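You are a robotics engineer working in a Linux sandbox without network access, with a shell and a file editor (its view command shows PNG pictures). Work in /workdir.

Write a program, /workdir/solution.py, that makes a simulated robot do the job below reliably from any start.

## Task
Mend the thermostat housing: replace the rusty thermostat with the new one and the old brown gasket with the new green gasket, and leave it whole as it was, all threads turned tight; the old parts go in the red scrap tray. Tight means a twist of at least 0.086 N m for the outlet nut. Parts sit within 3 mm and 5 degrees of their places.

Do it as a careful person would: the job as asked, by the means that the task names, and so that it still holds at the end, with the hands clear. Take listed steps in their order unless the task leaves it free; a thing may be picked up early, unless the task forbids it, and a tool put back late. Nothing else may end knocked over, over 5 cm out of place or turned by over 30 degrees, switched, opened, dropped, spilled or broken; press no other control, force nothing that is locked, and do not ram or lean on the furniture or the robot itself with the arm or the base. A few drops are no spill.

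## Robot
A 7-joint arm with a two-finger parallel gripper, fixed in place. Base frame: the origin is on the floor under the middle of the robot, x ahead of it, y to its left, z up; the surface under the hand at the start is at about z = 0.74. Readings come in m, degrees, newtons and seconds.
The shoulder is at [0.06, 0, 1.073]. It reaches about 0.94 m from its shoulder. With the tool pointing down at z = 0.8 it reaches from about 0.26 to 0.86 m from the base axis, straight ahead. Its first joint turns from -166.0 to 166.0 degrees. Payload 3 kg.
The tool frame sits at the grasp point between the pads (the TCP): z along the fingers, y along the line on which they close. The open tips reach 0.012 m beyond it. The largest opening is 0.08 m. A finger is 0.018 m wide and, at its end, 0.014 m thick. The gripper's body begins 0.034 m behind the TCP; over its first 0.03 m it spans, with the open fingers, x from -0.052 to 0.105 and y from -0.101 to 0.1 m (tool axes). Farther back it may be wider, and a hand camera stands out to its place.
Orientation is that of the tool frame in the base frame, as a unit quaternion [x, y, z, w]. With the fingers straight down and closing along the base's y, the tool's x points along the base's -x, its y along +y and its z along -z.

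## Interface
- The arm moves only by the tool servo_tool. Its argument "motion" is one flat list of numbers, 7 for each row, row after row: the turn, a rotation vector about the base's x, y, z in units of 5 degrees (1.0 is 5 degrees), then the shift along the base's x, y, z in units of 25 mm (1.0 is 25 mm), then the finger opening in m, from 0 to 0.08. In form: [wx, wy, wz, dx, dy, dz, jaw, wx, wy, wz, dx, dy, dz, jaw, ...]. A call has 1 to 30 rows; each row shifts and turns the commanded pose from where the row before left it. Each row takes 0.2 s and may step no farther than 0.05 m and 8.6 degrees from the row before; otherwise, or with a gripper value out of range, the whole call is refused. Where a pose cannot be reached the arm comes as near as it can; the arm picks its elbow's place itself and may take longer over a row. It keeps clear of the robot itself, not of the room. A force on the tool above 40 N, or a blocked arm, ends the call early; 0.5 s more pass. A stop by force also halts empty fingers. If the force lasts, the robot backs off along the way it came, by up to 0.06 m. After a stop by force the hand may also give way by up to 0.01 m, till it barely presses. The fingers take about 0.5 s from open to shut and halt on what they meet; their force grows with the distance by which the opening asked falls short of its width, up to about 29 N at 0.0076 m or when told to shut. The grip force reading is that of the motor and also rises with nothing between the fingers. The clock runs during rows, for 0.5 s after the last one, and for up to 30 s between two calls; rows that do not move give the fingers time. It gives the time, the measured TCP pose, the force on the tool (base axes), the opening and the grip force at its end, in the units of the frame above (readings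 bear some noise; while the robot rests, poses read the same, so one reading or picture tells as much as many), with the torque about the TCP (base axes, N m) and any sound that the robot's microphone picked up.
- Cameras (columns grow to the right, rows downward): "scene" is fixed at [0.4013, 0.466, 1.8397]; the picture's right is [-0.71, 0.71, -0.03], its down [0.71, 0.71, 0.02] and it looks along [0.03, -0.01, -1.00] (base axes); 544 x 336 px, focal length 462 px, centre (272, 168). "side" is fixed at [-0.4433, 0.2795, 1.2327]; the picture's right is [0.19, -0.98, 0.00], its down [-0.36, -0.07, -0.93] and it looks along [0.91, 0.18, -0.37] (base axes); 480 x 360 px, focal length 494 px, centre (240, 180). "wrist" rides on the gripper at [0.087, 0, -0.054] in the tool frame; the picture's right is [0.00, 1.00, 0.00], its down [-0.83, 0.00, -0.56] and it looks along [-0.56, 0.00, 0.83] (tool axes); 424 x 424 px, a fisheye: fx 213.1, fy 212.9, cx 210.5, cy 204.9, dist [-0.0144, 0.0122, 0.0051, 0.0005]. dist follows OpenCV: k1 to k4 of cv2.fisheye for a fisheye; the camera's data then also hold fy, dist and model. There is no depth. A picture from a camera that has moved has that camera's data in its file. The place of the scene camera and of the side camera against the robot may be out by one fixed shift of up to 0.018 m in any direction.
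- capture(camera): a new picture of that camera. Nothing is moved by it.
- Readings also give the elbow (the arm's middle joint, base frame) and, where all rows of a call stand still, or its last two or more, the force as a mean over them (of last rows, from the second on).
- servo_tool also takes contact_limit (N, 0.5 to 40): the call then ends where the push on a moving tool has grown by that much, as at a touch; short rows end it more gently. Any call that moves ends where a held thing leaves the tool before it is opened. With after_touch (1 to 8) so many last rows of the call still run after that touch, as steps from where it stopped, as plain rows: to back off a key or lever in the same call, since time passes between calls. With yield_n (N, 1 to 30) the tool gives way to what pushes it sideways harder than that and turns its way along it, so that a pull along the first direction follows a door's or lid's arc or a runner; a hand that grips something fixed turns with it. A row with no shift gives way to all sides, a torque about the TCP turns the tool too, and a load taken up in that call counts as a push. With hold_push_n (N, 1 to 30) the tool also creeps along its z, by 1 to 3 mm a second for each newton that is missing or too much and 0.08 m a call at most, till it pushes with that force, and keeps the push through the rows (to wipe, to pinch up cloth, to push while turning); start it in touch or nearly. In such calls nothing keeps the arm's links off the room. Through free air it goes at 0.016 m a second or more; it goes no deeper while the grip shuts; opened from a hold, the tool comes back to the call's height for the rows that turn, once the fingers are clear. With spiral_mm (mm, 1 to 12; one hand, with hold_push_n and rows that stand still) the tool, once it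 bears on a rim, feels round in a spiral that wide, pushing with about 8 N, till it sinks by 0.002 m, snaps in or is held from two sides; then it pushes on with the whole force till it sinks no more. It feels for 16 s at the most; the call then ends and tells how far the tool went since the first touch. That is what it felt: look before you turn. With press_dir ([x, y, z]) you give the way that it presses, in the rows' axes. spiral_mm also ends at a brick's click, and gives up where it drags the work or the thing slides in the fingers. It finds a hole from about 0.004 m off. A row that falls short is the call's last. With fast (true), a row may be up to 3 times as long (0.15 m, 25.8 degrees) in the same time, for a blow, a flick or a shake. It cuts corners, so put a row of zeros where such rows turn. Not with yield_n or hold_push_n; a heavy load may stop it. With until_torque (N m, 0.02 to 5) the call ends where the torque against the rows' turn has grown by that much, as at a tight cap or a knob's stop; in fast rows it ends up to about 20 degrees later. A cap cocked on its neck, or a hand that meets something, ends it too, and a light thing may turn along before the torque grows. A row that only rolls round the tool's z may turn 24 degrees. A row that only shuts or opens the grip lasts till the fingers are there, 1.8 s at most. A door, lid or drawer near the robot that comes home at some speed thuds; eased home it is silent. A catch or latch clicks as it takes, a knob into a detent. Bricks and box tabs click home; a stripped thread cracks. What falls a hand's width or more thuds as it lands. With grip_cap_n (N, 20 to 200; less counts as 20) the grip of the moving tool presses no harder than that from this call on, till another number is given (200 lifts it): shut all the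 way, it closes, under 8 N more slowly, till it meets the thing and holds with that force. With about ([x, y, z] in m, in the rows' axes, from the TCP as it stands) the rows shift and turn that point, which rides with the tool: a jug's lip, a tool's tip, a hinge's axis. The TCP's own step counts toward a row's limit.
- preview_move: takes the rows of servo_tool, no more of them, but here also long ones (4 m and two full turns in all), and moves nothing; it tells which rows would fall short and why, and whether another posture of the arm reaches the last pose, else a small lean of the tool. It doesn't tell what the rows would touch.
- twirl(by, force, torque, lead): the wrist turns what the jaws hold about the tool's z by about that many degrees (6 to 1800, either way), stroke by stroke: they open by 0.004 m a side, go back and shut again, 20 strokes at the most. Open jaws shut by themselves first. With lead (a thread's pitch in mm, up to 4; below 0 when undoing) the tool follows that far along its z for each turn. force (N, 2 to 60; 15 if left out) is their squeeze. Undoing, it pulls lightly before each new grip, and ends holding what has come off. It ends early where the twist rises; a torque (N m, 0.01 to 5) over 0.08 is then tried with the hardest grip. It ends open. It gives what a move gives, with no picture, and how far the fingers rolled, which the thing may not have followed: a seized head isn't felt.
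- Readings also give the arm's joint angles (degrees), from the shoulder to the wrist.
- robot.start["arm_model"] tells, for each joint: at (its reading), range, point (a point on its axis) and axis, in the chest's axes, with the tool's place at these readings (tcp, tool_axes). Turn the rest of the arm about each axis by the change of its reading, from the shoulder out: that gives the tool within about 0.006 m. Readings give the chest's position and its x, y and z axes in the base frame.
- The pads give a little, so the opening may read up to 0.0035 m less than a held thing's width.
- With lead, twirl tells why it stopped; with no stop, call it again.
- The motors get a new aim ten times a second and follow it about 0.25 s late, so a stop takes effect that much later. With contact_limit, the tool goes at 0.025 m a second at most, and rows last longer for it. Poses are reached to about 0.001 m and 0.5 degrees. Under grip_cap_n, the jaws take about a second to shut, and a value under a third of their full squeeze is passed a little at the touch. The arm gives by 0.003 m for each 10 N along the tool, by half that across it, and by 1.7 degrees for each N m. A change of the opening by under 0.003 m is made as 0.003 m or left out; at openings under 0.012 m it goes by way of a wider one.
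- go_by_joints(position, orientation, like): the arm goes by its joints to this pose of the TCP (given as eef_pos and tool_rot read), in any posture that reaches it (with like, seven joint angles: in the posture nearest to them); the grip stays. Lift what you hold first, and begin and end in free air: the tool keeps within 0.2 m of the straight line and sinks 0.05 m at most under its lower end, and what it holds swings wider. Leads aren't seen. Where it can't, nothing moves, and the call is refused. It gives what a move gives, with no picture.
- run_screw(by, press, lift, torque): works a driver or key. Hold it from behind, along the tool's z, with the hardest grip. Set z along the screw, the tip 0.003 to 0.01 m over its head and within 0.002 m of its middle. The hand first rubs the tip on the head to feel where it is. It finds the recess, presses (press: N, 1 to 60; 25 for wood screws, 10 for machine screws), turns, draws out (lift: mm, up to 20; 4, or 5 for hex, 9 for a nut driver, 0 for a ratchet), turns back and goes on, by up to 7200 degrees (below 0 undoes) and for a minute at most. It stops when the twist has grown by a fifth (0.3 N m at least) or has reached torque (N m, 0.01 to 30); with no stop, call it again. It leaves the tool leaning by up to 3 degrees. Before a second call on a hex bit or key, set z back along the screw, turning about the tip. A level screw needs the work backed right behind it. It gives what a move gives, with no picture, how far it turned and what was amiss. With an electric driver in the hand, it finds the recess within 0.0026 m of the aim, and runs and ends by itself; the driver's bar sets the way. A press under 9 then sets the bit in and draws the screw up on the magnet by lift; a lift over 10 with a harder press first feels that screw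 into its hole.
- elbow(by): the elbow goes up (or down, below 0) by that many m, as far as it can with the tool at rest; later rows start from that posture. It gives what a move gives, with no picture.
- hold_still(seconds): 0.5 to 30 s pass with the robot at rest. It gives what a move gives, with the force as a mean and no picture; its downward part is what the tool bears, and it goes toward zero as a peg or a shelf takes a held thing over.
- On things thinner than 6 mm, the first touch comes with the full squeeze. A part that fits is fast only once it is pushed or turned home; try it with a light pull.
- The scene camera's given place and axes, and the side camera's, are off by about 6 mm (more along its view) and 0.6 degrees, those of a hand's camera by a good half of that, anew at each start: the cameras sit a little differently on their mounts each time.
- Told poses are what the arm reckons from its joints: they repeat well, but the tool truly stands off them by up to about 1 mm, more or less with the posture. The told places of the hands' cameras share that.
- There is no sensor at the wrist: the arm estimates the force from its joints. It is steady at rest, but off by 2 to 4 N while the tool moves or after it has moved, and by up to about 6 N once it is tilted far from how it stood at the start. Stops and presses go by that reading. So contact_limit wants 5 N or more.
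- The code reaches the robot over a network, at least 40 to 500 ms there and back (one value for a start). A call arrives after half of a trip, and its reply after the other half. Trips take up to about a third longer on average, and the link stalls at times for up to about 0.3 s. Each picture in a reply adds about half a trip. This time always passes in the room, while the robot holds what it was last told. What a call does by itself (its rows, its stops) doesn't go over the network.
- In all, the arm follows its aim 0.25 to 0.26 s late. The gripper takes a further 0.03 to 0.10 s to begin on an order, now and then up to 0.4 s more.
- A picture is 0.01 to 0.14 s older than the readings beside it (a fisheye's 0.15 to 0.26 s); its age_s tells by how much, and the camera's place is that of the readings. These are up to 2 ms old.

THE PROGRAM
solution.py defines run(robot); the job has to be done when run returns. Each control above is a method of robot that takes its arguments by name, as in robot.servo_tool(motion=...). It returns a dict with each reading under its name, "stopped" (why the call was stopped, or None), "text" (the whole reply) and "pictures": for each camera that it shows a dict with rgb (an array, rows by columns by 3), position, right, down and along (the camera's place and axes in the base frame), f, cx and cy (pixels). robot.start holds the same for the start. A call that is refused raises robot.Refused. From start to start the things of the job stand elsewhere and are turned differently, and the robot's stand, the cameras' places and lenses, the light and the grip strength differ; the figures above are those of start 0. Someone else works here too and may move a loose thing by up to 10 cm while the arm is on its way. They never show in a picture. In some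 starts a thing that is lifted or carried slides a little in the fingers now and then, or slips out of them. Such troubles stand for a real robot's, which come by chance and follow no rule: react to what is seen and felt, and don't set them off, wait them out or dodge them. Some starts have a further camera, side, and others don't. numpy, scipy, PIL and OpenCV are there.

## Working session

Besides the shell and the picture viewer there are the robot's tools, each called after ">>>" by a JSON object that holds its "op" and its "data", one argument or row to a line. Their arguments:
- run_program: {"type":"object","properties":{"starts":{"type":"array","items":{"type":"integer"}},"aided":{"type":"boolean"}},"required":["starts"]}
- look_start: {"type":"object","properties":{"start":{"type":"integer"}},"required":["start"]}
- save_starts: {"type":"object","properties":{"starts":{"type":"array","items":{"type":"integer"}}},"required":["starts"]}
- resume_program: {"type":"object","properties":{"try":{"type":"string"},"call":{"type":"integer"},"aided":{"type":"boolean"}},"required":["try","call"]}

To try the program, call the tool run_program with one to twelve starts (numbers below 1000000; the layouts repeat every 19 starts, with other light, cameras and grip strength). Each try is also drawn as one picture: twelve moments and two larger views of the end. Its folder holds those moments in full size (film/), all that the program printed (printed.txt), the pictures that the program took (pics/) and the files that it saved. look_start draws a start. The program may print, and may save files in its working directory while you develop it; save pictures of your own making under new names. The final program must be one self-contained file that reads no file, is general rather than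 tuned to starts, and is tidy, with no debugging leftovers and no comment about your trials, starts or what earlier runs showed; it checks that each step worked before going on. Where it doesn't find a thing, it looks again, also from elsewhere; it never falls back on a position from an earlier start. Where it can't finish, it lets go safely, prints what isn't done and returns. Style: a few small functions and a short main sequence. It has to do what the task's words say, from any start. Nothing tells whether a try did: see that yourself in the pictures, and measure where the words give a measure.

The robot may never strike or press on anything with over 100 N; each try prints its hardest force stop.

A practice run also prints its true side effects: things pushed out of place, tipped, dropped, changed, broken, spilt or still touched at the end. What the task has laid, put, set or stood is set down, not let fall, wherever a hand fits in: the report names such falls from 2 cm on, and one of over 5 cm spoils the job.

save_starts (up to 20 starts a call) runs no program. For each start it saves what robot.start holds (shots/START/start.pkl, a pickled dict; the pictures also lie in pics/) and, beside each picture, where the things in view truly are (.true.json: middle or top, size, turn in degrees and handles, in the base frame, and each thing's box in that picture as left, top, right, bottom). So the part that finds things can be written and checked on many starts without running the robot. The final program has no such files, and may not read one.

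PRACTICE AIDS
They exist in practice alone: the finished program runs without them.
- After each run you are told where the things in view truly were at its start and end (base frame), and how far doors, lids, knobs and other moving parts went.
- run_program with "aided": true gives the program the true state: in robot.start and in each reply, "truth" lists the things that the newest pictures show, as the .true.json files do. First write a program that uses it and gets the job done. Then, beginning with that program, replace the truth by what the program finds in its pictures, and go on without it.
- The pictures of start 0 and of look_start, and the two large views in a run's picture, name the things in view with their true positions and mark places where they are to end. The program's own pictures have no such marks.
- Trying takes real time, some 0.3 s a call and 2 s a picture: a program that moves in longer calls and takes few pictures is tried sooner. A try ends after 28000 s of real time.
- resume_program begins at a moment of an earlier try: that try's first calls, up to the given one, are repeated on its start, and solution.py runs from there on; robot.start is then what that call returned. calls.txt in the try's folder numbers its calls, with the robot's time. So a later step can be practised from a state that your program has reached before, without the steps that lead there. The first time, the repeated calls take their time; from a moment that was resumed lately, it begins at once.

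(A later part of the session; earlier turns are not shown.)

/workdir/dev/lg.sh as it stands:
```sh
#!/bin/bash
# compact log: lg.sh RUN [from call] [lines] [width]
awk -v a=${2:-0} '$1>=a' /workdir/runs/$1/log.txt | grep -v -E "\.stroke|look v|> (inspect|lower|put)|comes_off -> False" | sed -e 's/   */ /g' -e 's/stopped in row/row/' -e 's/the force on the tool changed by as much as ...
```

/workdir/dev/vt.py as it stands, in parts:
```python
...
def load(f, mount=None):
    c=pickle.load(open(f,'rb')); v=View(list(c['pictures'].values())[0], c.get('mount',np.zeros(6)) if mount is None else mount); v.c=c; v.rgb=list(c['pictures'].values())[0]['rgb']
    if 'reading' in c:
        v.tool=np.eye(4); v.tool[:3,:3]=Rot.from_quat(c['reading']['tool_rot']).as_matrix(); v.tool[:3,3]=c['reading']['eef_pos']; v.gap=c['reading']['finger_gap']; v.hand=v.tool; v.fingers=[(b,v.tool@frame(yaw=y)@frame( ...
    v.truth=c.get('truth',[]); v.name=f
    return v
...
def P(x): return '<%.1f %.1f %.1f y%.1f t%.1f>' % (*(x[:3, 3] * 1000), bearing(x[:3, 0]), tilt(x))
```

```bash
cd /workdir; cat > tmp/j.py <<'E'
import pickle,glob,sys
run=sys.argv[1]; a=int(sys.argv[2]) if len(sys.argv)>2 else 0
vs=sorted((pickle.load(open(f,'rb')) for f in glob.glob(f'runs/{run}/v*.pkl')),key=lambda v:v['call'])
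for v in vs[::int(sys.argv[3]) if len(sys.argv)>3 else 1]:
    if v['call']>=a: print(v['call'],v['reading']['eef_pos'],v['reading']['joint angles'],v['reading']['elbow'])
E
python tmp/j.py 024_start28 0 4 | cut -c1-130; echo; python tmp/j.py 024_start32 900 1 | cut -c1-130; grep -E "reach" runs/024_start32/log.txt | head -5 | cut -c1-400
```

```text
3 [0.4544, 0.3975, 1.0402] [63.3, 3.9, -18.3, 118.6, 1.4, 57.5, -1.1] [0.1281, 0.0769, 1.3828]
16 [0.4946, 0.4686, 0.9301] [83.8, 29.5, -38.0, 107.9, 11.0, 46.7, 72.6] [0.1328, 0.206, 1.3159]
29 [0.4793, 0.4831, 0.8845] [58.1, 29.3, -9.8, 106.8, 7.0, 44.5, -64.6] [0.191, 0.1837, 1.3092]
146 [0.2624, 0.4174, 0.8348] [85.1, 13.5, -19.2, 144.2, 12.3, 23.3, 20.9] [0.1, 0.147, 1.362]
259 [0.5481, 0.3927, 0.94] [32.4, 22.0, 7.0, 109.0, -3.7, 49.3, -117.2] [0.2189, 0.1129, 1.335]
272 [0.6732, 0.3004, 0.835] [52.9, 46.0, -31.6, 94.0, 30.4, 48.8, 42.6] [0.2611, 0.194, 1.242]
296 [0.5159, 0.4464, 0.9121] [63.3, 27.7, -20.6, 106.7, 12.8, 47.9, -9.4] [0.1831, 0.179, 1.317]
318 [0.3098, 0.6498, 0.8346] [83.4, 44.3, -17.2, 91.0, 16.7, 47.3, 50.7] [0.116, 0.2721, 1.2441]
340 [0.4775, 0.4069, 0.8262] [43.8, 27.7, 0.5, 120.2, -0.5, 31.9, -90.8] [0.218, 0.1529, 1.314]
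363 [0.2804, 0.6824, 0.8354] [69.9, 46.3, 2.7, 84.8, -2.3, 49.0, -58.7] [0.1539, 0.269, 1.2322]
377 [0.5164, 0.4443, 0.8811] [51.4, 29.1, -7.7, 107.7, 6.0, 43.4, -64.0] [0.209, 0.1692, 1.3089]
403 [0.4519, 0.5114, 0.9408] [50.3, 24.6, 2.4, 104.5, -1.0, 51.0, -119.7] [0.1891, 0.161, 1.3259]
416 [0.3119, 0.6521, 0.8353] [63.0, 43.4, 7.0, 90.4, -6.3, 46.6, -116.6] [0.177, 0.2508, 1.246]
441 [0.3378, 0.6042, 0.8116] [49.7, 42.0, 13.1, 99.3, 21.4, 41.7, -106.3] [0.2212, 0.219, 1.2538]
463 [0.326, 0.6096, 0.8349] [95.0, 43.6, -32.4, 98.9, 30.9, 46.7, 71.4] [0.0811, 0.2709, 1.2541]
488 [0.516, 0.446, 0.8883] [62.4, 29.9, -16.5, 106.7, -9.3, 45.6, -80.0] [0.1861, 0.19, 1.3071]
510 [0.7351, 0.1509, 0.8364] [29.6, 44.0, -20.1, 92.1, 19.4, 47.4, -101.7] [0.3129, 0.1111, 1.2471]
543 [0.5088, 0.4366, 0.8776] [50.0, 27.8, -6.1, 110.2, 4.6, 42.2, -183.2] [0.208, 0.1631, 1.314]
562 [0.518, 0.4476, 0.9171] [69.5, 38.6, -31.7, 89.4, 19.4, 73.3, -12.2] [0.1888, 0.2209, 1.2761]
584 [0.2617, 0.4169, 0.8353] [87.9, 13.6, -21.7, 144.4, 12.3, 23.1, -8.8] [0.0963, 0.1481, 1.362]
732 [0.4528, 0.4521, 0.864] [85.5, 31.8, -37.7, 115.3, 28.5, 42.3, 11.5] [0.1279, 0.218, 1.307]
761 [0.6739, 0.3013, 0.8352] [61.5, 51.1, -42.8, 93.1, 41.5, 52.5, 37.0] [0.2449, 0.223, 1.2238]
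786 [0.673, 0.3051, 0.8351] [39.7, 42.0, -15.3, 94.5, 14.9, 45.4, -129.1] [0.282, 0.1561, 1.2552]
806 [0.674, 0.3076, 0.7546] [49.5, 63.4, -31.4, 73.2, 26.4, 65.7, -29.3] [0.297, 0.211, 1.1511]
839 [0.6723, 0.3755, 0.7559] [30.5, 54.8, -3.0, 83.5, 38.3, 43.3, -106.6] [0.3258, 0.1512, 1.1881]
856 [0.4424, 0.2882, 0.8353] [151.2, -32.2, -119.3, 137.7, -50.9, 36.6, 5.3] [0.272, -0.0351, 1.319]
874 [0.4424, 0.2882, 0.8346] [143.6, -42.8, -111.5, 136.4, -63.0, 45.2, 12.2] [0.2959, -0.0789, 1.2838]
1018 [0.5529, 0.4094, 0.8846] [163.9, -58.0, -111.5, 102.3, -60.2, 65.3, 93.5] [0.3541, -0.0051, 1.2148]

904 [0.4074, 0.5525, 0.8847] [-65.4, -67.4, 104.8, 98.5, 68.7, 73.2, 55.0] [0.0081, 0.306, 1.1749]
907 [0.3319, 0.4349, 0.8643] [-48.0, -48.4, 106.2, 130.0, 62.5, 54.0, -70.1] [-0.0491, 0.24, 1.265]
911 [0.3326, 0.3155, 0.835] [-44.7, -44.4, 103.5, 146.9, 70.0, 46.4, -76.6] [-0.05, 0.222, 1.285]
914 [0.3328, 0.3162, 0.8348] [-42.4, -53.5, 101.2, 146.0, 75.2, 54.5, 11.6] [-0.0799, 0.2381, 1.248]
925 [0.3363, 0.3227, 0.7556] [-62.9, -55.6, 117.6, 133.7, 69.9, 61.4, -26.4] [-0.004, 0.2849, 1.2199]
933 [0.3545, 0.312, 0.9398] [-27.8, -29.0, 76.7, 147.0, 39.4, 47.8, -28.6] [-0.0231, 0.1351, 1.3591]
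936 [0.3549, 0.3124, 0.9398] [-8.6, -13.8, 56.9, 149.2, 18.0, 39.5, -133.0] [0.039, 0.073, 1.3909]
939 [0.3322, 0.3205, 0.8351] [-6.3, 13.3, 50.7, 151.2, -28.8, 22.5, -99.2] [0.1899, 0.05, 1.3679]
942 [0.3325, 0.3204, 0.8352] [10.7, 9.8, 35.8, 151.9, -16.4, 21.0, -18.4] [0.169, 0.07, 1.373]
946 [0.3332, 0.32, 0.8351] [10.6, 9.9, 35.7, 151.8, -16.4, 21.0, -18.6] [0.169, 0.069, 1.3732]
949 [0.3328, 0.3203, 0.8349] [25.3, 8.5, 22.4, 152.2, -9.1, 20.2, 66.5] [0.1572, 0.0812, 1.374]
963 [0.3376, 0.3219, 0.7549] [17.1, 28.4, 26.8, 139.2, -17.4, 30.9, 30.8] [0.2551, 0.0988, 1.3159]
967 [0.4477, 0.2582, 0.7893] [-16.1, 32.2, 37.1, 135.0, 43.8, 37.4, 38.2] [0.2891, -0.0141, 1.305]
977 [0.4446, 0.2636, 0.835] [29.1, 13.0, 4.9, 143.8, -3.2, 23.2, 92.1] [0.189, 0.0801, 1.362]
980 [0.4442, 0.2638, 0.8348] [14.0, 13.7, 18.8, 143.8, -11.1, 23.4, 8.0] [0.2002, 0.062, 1.3608]
988 [0.4353, 0.2671, 0.7557] [90.5, 39.2, -42.9, 138.2, 13.0, 21.6, 102.3] [0.114, 0.2471, 1.2803]
995 [0.4385, 0.2626, 0.9397] [142.4, 9.7, -106.8, 143.6, 14.6, 40.0, -10.7] [0.0851, 0.0811, 1.3891]
998 [0.4383, 0.2629, 0.94] [144.0, 8.9, -108.4, 143.5, 13.0, 40.0, -129.3] [0.0871, 0.0769, 1.3891]
1001 [0.429, 0.3204, 0.8345] [156.5, -33.7, -120.0, 135.6, -51.4, 38.2, -84.6] [0.2809, -0.018, 1.3129]
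1004 [0.4287, 0.3202, 0.8352] [153.4, -36.8, -116.9, 135.3, -55.2, 40.6, 7.5] [0.289, -0.032, 1.304]
1008 [0.4297, 0.3198, 0.8354] [153.4, -36.9, -116.9, 135.2, -55.2, 40.6, 7.4] [0.2887, -0.033, 1.3029]
1011 [0.4295, 0.3197, 0.8352] [155.2, -34.7, -118.8, 135.6, -52.9, 38.9, 96.2] [0.283, -0.0239, 1.31]
1022 [0.4287, 0.3183, 0.7562] [162.1, -66.2, -115.4, 116.5, -69.1, 79.5, 17.7] [0.372, -0.023, 1.1682]
1026 [0.4755, 0.2018, 0.7818] [117.6, -77.3, -110.4, 134.1, -73.3, 53.1, -60.7] [0.2741, -0.243, 1.1141]
1038 [0.4728, 0.2073, 0.8354] [123.6, -61.6, -101.8, 137.9, -77.6, 61.5, -41.2] [0.285, -0.194, 1.2091]
1041 [0.473, 0.2074, 0.8352] [122.7, -67.5, -100.0, 137.4, -80.9, 67.1, -130.5] [0.2891, -0.2058, 1.181]
1050 [0.4655, 0.2137, 0.7566] [154.7, -58.9, -117.8, 136.5, -108.4, 88.9, -25.5] [0.3539, -0.0578, 1.2029]
1052 1682.2       stop:  [0.4013, 0.3018, 0.7861] F [-0.5, 1.2, 1.9] gap 0.0149 out of reach, approached as far as the arm can: row 25 (row 25: joint 2, 7 at its end (1 is at the shoulder); short by 0.007 m and 7.0 degrees)
1053 1683.3       stop:  [0.4023, 0.3013, 0.7859] F [-0.3, 1.8, 1.9] gap 0.0149 out of reach, approached as far as the arm can: row 2 (row 2: joint 2, 7 at its end (1 is at the shoulder); short by 0.005 m and 6.0 degrees)
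1054 1684.4       stop:  [0.4024, 0.3012, 0.7868] F [0.8, 1.8, 1.4] gap 0.0149 out of reach, approached as far as the arm can: row 2 (row 2: joint 2, 7 at its end (1 is at the shoulder); short by 0.005 m and 6.0 degrees)
1055 1685.5       stop:  [0.4033, 0.301, 0.7868] F [-0.4, 1.4, 1.3] gap 0.0149 out of reach, approached as far as the arm can: row 2 (row 2: joint 2, 7 at its end (1 is at the shoulder); short by 0.005 m and 6.0 degrees)
1056 1686.6       stop:  [0.4042, 0.3006, 0.787] F [-0.2, 1.1, 0.7] gap 0.0149 out of reach, approached as far as the arm can: row 2 (row 2: joint 2, 7 at its end (1 is at the shoulder); short by 0.005 m and 6.0 degrees)
```

```bash
cd /workdir; dev/lg.sh 024_start32 655 22 220; echo; dev/lg.sh 024_start32 989 30 260
```

```text
 655 1105.8 = sightings left_nut [v87 v88] <233.1 715.2 749.2 y-77.0 t99.1> 0.06 -> [[0.1619 <232.9 714.6 746.1 y-77.0 t99.1>]] (0.3s)
 655 1105.8 = sightings left_nut [v88] <233.1 715.2 749.2 y-77.0 t99.1> 0.2 -> [[0.1692 <234.5 712.1 749.2 y-76.0 t99.1>]] (0.4s)
 661 1117.9 = sightings left_nut [v89 v90] <346.8 328.2 759.3 y-57.2 t100.0> 0.06 -> [[0.5538 <333.2 321.9 759.5 y-40.7 t99.8>] [0.2813 <327.5 319.8 764.2 y137.3 t173.9>] [0.2735 <328.5 319.3 758.6 y-57.8 t0.2>] [0.06713
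 661 1117.9 = inspect -> <333.2 321.9 759.5 y-40.7 t99.8> (0.7s)
 661 1117.9 = search -> <333.2 321.9 759.5 y-40.7 t99.8> (4.4s)
 661 1117.9 > fit_nut 1
 668 1126.7 = sightings left_nut [v91 v92] <333.2 321.9 759.5 y-40.7 t99.8> 0.06 -> [[0.5604 <331.8 321.2 759.6 y-36.6 t101.5>] [0.5286 <331.7 321.3 759.8 y-35.5 t101.6>] [0.4564 <336.8 309.6 765.0 y-48.5 t102.5>] [0.274
 668 1126.7 = inspect -> <331.8 321.2 759.6 y-36.6 t101.5> (0.7s)
 668 1126.7 = strokes_up 1 -> None (0.7s)
 668 1126.7 = plan_pick left_nut -> None (0.0s)
 668 1126.7 = plan_pick left_nut -> [1.333 <331.5 320.5 767.2 y-155.3 t157.0> 0.307] (1.6s)
 668 1126.7 > pick left_nut <331.5 320.5 767.2 y-155.3 t157.0> 
 680 1142.7 stop: row 1: the force on the tool passed its limit at 40 N (the [0.3318, 0.3204, 0.7661] F [1.0, 1.1, 3.0] gap 0.013
 680 1142.7 ! pick Mishap row 1: the force on the tool passed its limit at 40 N (the readings are from after the stop); the commanded pose is now the measured one
 680 1142.7 ! fit_nut Mishap row 1: the force on the tool passed its limit at 40 N (the readings are from after the stop); the commanded pose is now the measured one
 680 1142.7 > recover 
 682 1146.2 > fit_nut 1
 689 1155.6 = sightings left_nut [v93 v94] <331.8 321.2 759.6 y-36.6 t101.5> 0.06 -> [] (0.7s)
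 689 1155.6 = sightings left_nut [v94] <331.8 321.2 759.6 y-36.6 t101.5> 0.2 -> [[0.8448 <214.4 331.7 748.7 y130.5 t99.9>] [0.7242 <340.4 314.5 762.3 y-48.6 t99.6>] [0.5093 <215.7 336.3 740.3 y10.8 t0.1>] [0.4706 <218.3 
 695 1165.2 = sightings left_nut [v95 v96] <214.4 331.7 748.7 y130.5 t99.9> 0.06 -> [[0.9541 <213.6 332.1 748.3 y126.2 t98.4>] [0.9345 <213.7 332.6 747.4 y118.5 t94.8>] [0.9234 <213.6 332.1 748.3 y126.4 t98.4>] [0.6325 <
 695 1165.2 = inspect -> <213.6 332.1 748.3 y126.2 t98.4> (1.7s)
 695 1165.2 = strokes_up 1 -> None (1.7s)

 989 1587.6 stop: row 6: the held thing left the tool; the commanded pose is [0.4357, 0.2672, 0.784] F [-0.1, 1.3, -0.4] gap 0.0
 989 1587.6 ! pick Mishap the part slipped out of the fingers
 989 1587.6 ! fit_nut Mishap the part slipped out of the fingers
 989 1587.6 > recover 
 992 1592.2 > search right_nut [0.4383 0.2626 0.7765]
 998 1602.8 = sightings right_nut [v126 v127] -> [[0.8991 <425.9 314.5 746.9 y170.0 t98.7>] [0.8982 <426.4 314.3 746.8 y176.1 t98.8>] [0.7302 <428.4 319.1 749.8 y-167.6 t178.2>] [0.7224 <428.4 319.3 749.4 y179.4 t177.1>] ..38] (1.3s)
1004 1612.9 = sightings right_nut [v128 v129] <425.9 314.5 746.9 y170.0 t98.7> 0.06 -> [[0.9641 <426.5 313.8 748.3 y173.1 t98.5>] [0.9341 <426.5 313.8 748.3 y173.3 t98.6>] [0.9341 <426.5 313.8 748.3 y173.3 t98.6>] [0.6251 <429.0 320.1 740.0 y-164.6 t1.0>] ..7]
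1004 1612.9 = inspect -> <426.5 313.8 748.3 y173.1 t98.5> (0.4s)
1004 1612.9 = search -> <426.5 313.8 748.3 y173.1 t98.5> (1.8s)
1004 1612.9 > fit_nut -1
1011 1621.4 = sightings right_nut [v130 v131] <426.5 313.8 748.3 y173.1 t98.5> 0.06 -> [[0.9683 <426.7 313.6 748.7 y173.3 t99.0>] [0.9383 <426.7 313.6 748.7 y173.4 t99.1>] [0.9383 <426.7 313.6 748.7 y173.5 t99.1>] [0.6982 <428.9 319.1 741.8 y-137.0 t1.0>] ..7]
1011 1621.4 = inspect -> <426.7 313.6 748.7 y173.3 t99.0> (0.4s)
1011 1621.4 = strokes_up -1 -> None (0.4s)
1011 1621.4 = plan_pick right_nut -> None (0.0s)
1011 1621.4 = plan_pick right_nut -> [0.8715 <428.7 318.6 756.5 y-111.8 t157.0> 0.1465] (0.2s)
1011 1621.4 > pick right_nut <428.7 318.6 756.5 y-111.8 t157.0> 
1022 1635.4 in_hand match 0.87 shift [-0.1 -0.2 -0.1] turn [0. 0. 0.]
1026 1641.7 in_hand match 0.88 shift [ 0. -0.3 -0.3] turn [0.2 0.2 0.1]
1032 1649.4 stop: row 7: touch aske [0.4759, 0.2015, 0.7554] F [1.0, 1.3, 1.9] gap 0.0152
1032 1649.4 = lower -> -0.00166 (0.1s)
1034 1651.7 = fit_nut -> False (0.8s)
1034 1651.7 > fit_nut -1
1041 1660.9 = sightings right_nut [v134 v135] <475.3 203.2 746.9 y163.9 t53.5> 0.06 -> [[0.9144 <470.7 209.0 748.7 y-124.6 t96.5>] [0.9144 <470.7 209.0 748.7 y-124.6 t96.5>] [0.598 <466.9 213.2 751.7 y7.0 t178.3>] [0.5754 <467.2 213.2 752.1 y-13.9 t177.8>] ..7
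1041 1660.9 = inspect -> <470.7 209.0 748.7 y-124.6 t96.5> (0.3s)
1041 1660.9 = strokes_up -1 -> None (0.3s)
1041 1660.9 = plan_pick right_nut -> None (0.0s)
1041 1660.9 = plan_pick right_nut -> [0.8506 <465.6 214.1 756.7 y-44.4 t135.0> 0.296] (0.7s)
1041 1660.9 > pick right_nut <465.6 214.1 756.7 y-44.4 t135.0> 
1050 1674.0 in_hand match 0.76 shift [-0.1 0.3 -0.1] turn [-0. 0. -0.2]
1052 1682.2 stop: [0.4013, 0.3018, 0.7861] F [-0.5, 1.2, 1.9] gap 0.0149 out of reach, approached as far as the arm can: row 25 (row 25: joint 2, 7 at its end (1 is at the shoulder); short by 0.007 m and 7.0 degrees)
```

```bash
cd /workdir; sed -n 668,684p runs/024_start32/calls.txt | cut -c1-260; python tmp/j.py 024_start32 640 1 | head -16| cut -c1-130; python - <<'E'
exec(open('dev/vt.py').read())
v=load('runs/024_start32/v92.pkl'); print({k:P(p) for k,p in v.c['places'].items()}); print([(t['name'],t['centre']) for t in v.truth])
for r in sorted(glob.glob('runs/016_*')):
    js=np.array([pickle.load(open(f,'rb'))['reading']['joint angles'] for f in glob.glob(r+'/v*.pkl')])
    print(r, js.min(0), js.max(0))
E
```

```text
668 1126.9 s capture
669 1130.2 s servo_tool
670 1132.9 s servo_tool
671 1133.9 s servo_tool
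672 1134.7 s servo_tool
673 1135.6 s servo_tool
674 1136.4 s servo_tool
675 1138.5 s servo_tool
676 1139.3 s servo_tool
677 1140.1 s servo_tool
678 1141.0 s servo_tool
679 1141.8 s servo_tool
680 1142.7 s servo_tool
681 1143.8 s servo_tool
682 1146.2 s servo_tool
683 1147.4 s servo_tool
684 1149.7 s servo_tool
646 [0.4066, 0.5531, 0.9395] [-78.7, -38.1, 128.8, 100.4, 34.2, 58.7, -20.5] [0.077, 0.244, 1.2899]
649 [0.4065, 0.553, 0.9398] [-87.9, -32.2, 140.9, 101.7, 24.0, 54.6, -134.7] [0.1041, 0.224, 1.3059]
652 [0.2275, 0.7145, 0.8347] [-76.5, -57.1, 142.5, 77.4, 36.9, 57.8, -137.5] [0.0389, 0.304, 1.1901]
655 [0.2275, 0.7144, 0.8352] [-69.4, -63.5, 129.7, 76.0, 50.3, 63.5, -52.9] [0.0121, 0.3092, 1.167]
658 [0.341, 0.3253, 0.8345] [-52.8, -32.9, 110.3, 145.8, 58.2, 36.9, -70.4] [0.0029, 0.2031, 1.3229]
661 [0.3412, 0.3261, 0.8352] [-46.6, -46.5, 104.2, 144.3, 70.1, 48.5, 12.9] [-0.0489, 0.2318, 1.2761]
665 [0.3283, 0.3174, 0.8341] [-43.7, -45.6, 103.2, 146.9, 70.7, 47.6, 12.4] [-0.057, 0.2231, 1.281]
668 [0.328, 0.3176, 0.8344] [-49.1, -32.2, 108.2, 148.3, 58.8, 36.3, -71.0] [-0.005, 0.195, 1.327]
686 [0.3271, 0.3179, 0.8366] [-43.9, -42.6, 103.6, 147.3, 68.0, 45.2, -16.1] [-0.0491, 0.2161, 1.2929]
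689 [0.3271, 0.3177, 0.8369] [-50.1, -28.5, 109.1, 149.1, 54.6, 33.5, -98.4] [0.0079, 0.184, 1.338]
692 [0.2191, 0.334, 0.837] [-25.2, -22.5, 101.0, 157.5, 52.6, 28.3, -96.7] [-0.028, 0.131, 1.3589]
695 [0.2197, 0.334, 0.8367] [-24.8, -24.4, 101.0, 157.1, 55.1, 29.7, -8.5] [-0.0379, 0.1339, 1.354]
709 [0.2194, 0.335, 0.7562] [-69.6, -43.6, 129.7, 132.3, 55.5, 72.8, -9.8] [0.03, 0.262, 1.2648]
713 [0.2414, 0.4625, 0.7809] [-51.2, -43.0, 130.4, 131.8, 21.8, 29.6, 95.1] [-0.0499, 0.238, 1.268]
722 [0.2482, 0.4589, 0.8351] [-68.5, -22.2, 139.6, 136.9, 29.9, 28.9, 68.7] [0.045, 0.1851, 1.3419]
725 [0.2485, 0.4588, 0.8351] [-73.4, -20.8, 144.0, 137.0, 26.4, 28.6, -19.0] [0.057, 0.1811, 1.345]
{'housing': '<444.7 516.7 740.3 y45.2 t0.0>', 'rusty thermostat': '<285.5 674.9 740.3 y32.1 t0.0>', 'old gasket': '<202.5 761.5 740.3 y119.2 t0.0>', 'water outlet': '<444.3 516.5 812.8 y45.4 t0.0>', 'leaflet': '<646.0 605.7 740.3 y43.2 t0.0>', 'scrap tray': '<238.4 720.9 740.3 y45.2 t0.0>', 'thermostat rest': '<550.2 354.3 740.3 y45.2 t0.0>', 'new thermostat': '<445.3 516.2 780.3 y137.9 t0.0>', 'right nut': '<339.4 319.5 747.8 y-53.3 t93.2>', 'new gasket': '<444.0 516.2 809.9 y45.2 t0.0>', 'left nut': '<333.2 321.9 759.5 y-40.7 t99.8>'}Traceback (most recent call last):
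  File "<stdin>", line 2, in <module>
KeyError: 'centre'
```

```bash
cd /workdir; python - <<'E'
import glob,pickle,numpy as np
np.set_printoptions(precision=0,suppress=True,linewidth=170)
for r in sorted(glob.glob('runs/016_*')+glob.glob('runs/024_*')):
    vs=sorted((pickle.load(open(f,'rb')) for f in glob.glob(r+'/v*.pkl')),key=lambda v:v['call'])
    js=np.array([v['reading']['joint angles'] for v in vs])
    bad=[v['call'] for v in vs if abs(v['reading']['joint angles'][2])>65]
    print(r, js.min(0), js.max(0), len(bad), len(vs), bad[:1])
E
```

```text
runs/016_start13 [  -0.    7.  -10.   73.  -56.   23. -160.] [ 74.  65.  62. 144.  10.  66. 103.] 0 81 []
runs/016_start14 [ -30.   -8.  -18.   52.  -51.   20. -165.] [ 71.  73.  62. 143.  15.  82. 100.] 0 285 []
runs/016_start15 [ -16.    6.  -18.   63.  -55.   21. -163.] [ 80.  68.  61. 151.  16.  68.  96.] 0 83 []
runs/016_start16 [  -9.    7.  -16.   63.  -35.   22. -164.] [ 76.  62.  50. 146.  13.  71.  98.] 0 69 []
runs/016_start17 [  36.   -4.  -41.   56.  -33.   26. -160.] [120.  69.  36. 138.  30.  79.  90.] 0 87 []
runs/016_start19 [ -22.   -5.  -33.   76.  -44.   20. -174.] [ 95.  56.  52. 154.  37.  63.  94.] 0 95 []
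runs/016_start20 [ -32.   -6.  -47.   85.  -16.   22. -183.] [ 57.  52.  16. 147.  35.  64.  85.] 0 87 []
runs/016_start21 [ -12.    9.  -16.   49.  -52.   24. -163.] [ 74.  72.  79. 136.  12.  77. 116.] 1 103 [768]
runs/016_start22 [ 50.  -4. -49. 113.  -4.  56.  -0.] [ 98.   8.  -2. 127.   0.  59.   3.] 0 3 []
runs/016_start4 [   0.    6.  -16.   63.  -51.   23. -159.] [ 72.  66.  58. 145.  13.  66.  91.] 0 94 []
runs/016_start6 [  -3.    6.   -6.   64.  -51.   23. -157.] [ 72.  63.  61. 144.   5.  65. 101.] 0 78 []
runs/016_start8 [ -57.  -15.  -38.   94.  -45.   22. -182.] [ 44.  48.  48. 151.  40.  57.  92.] 0 92 []
runs/024_start22 [  14.   14.  -51.   50.  -34.   30. -182.] [100.  68.  16. 125.  45.  77.  80.] 0 101 []
runs/024_start23 [ -30.    7.  -38.   63. -119.    2. -150.] [114.  72.  85. 145.  64.  68. 112.] 16 111 [25]
runs/024_start24 [ -31.  -17.    5.   52.  -54.   29. -132.] [ 66.  67.  84. 141.   9.  79. 102.] 2 88 [255]
runs/024_start25 [  12.    6.  -48.   64.  -28.   17. -181.] [100.  61.  33. 147.  39.  74.  86.] 0 116 []
runs/024_start26 [ -60.  -64. -127.   88.  -78.   21. -184.] [161.  53.  40. 151.  62.  70. 119.] 27 118 [611]
runs/024_start27 [-145.  -59.  -85.   90.  -16.   22. -200.] [ 68.  59. 129. 150.  74.  65.  92.] 18 103 [574]
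runs/024_start28 [  16.  -71. -122.   55.  -71.   22. -184.] [164.  68.  19. 146.  44.  84.  94.] 12 109 [847]
runs/024_start29 [   6.  -17.  -28.   75.  -24.   22. -171.] [ 79.  55.  32. 146.  12.  65.  91.] 0 53 []
runs/024_start30 [   3.  -18.  -28.   93.  -32.   26. -162.] [ 82.  43.  50. 140.  16.  67.  90.] 0 54 []
runs/024_start31 [ -52.  -30.  -17.   49.  -16.   21. -178.] [ 28.  66.  30. 153.  18.  66. 102.] 0 51 []
runs/024_start32 [-116.  -77. -120.   62. -108.   20. -197.] [162.  39. 148. 158.  75.  89. 102.] 112 137 [258]
runs/024_start33 [  -9.   11.  -17.   47.  -52.   15. -162.] [ 80.  69.  45. 139.  20.  71.  92.] 0 137 []
```

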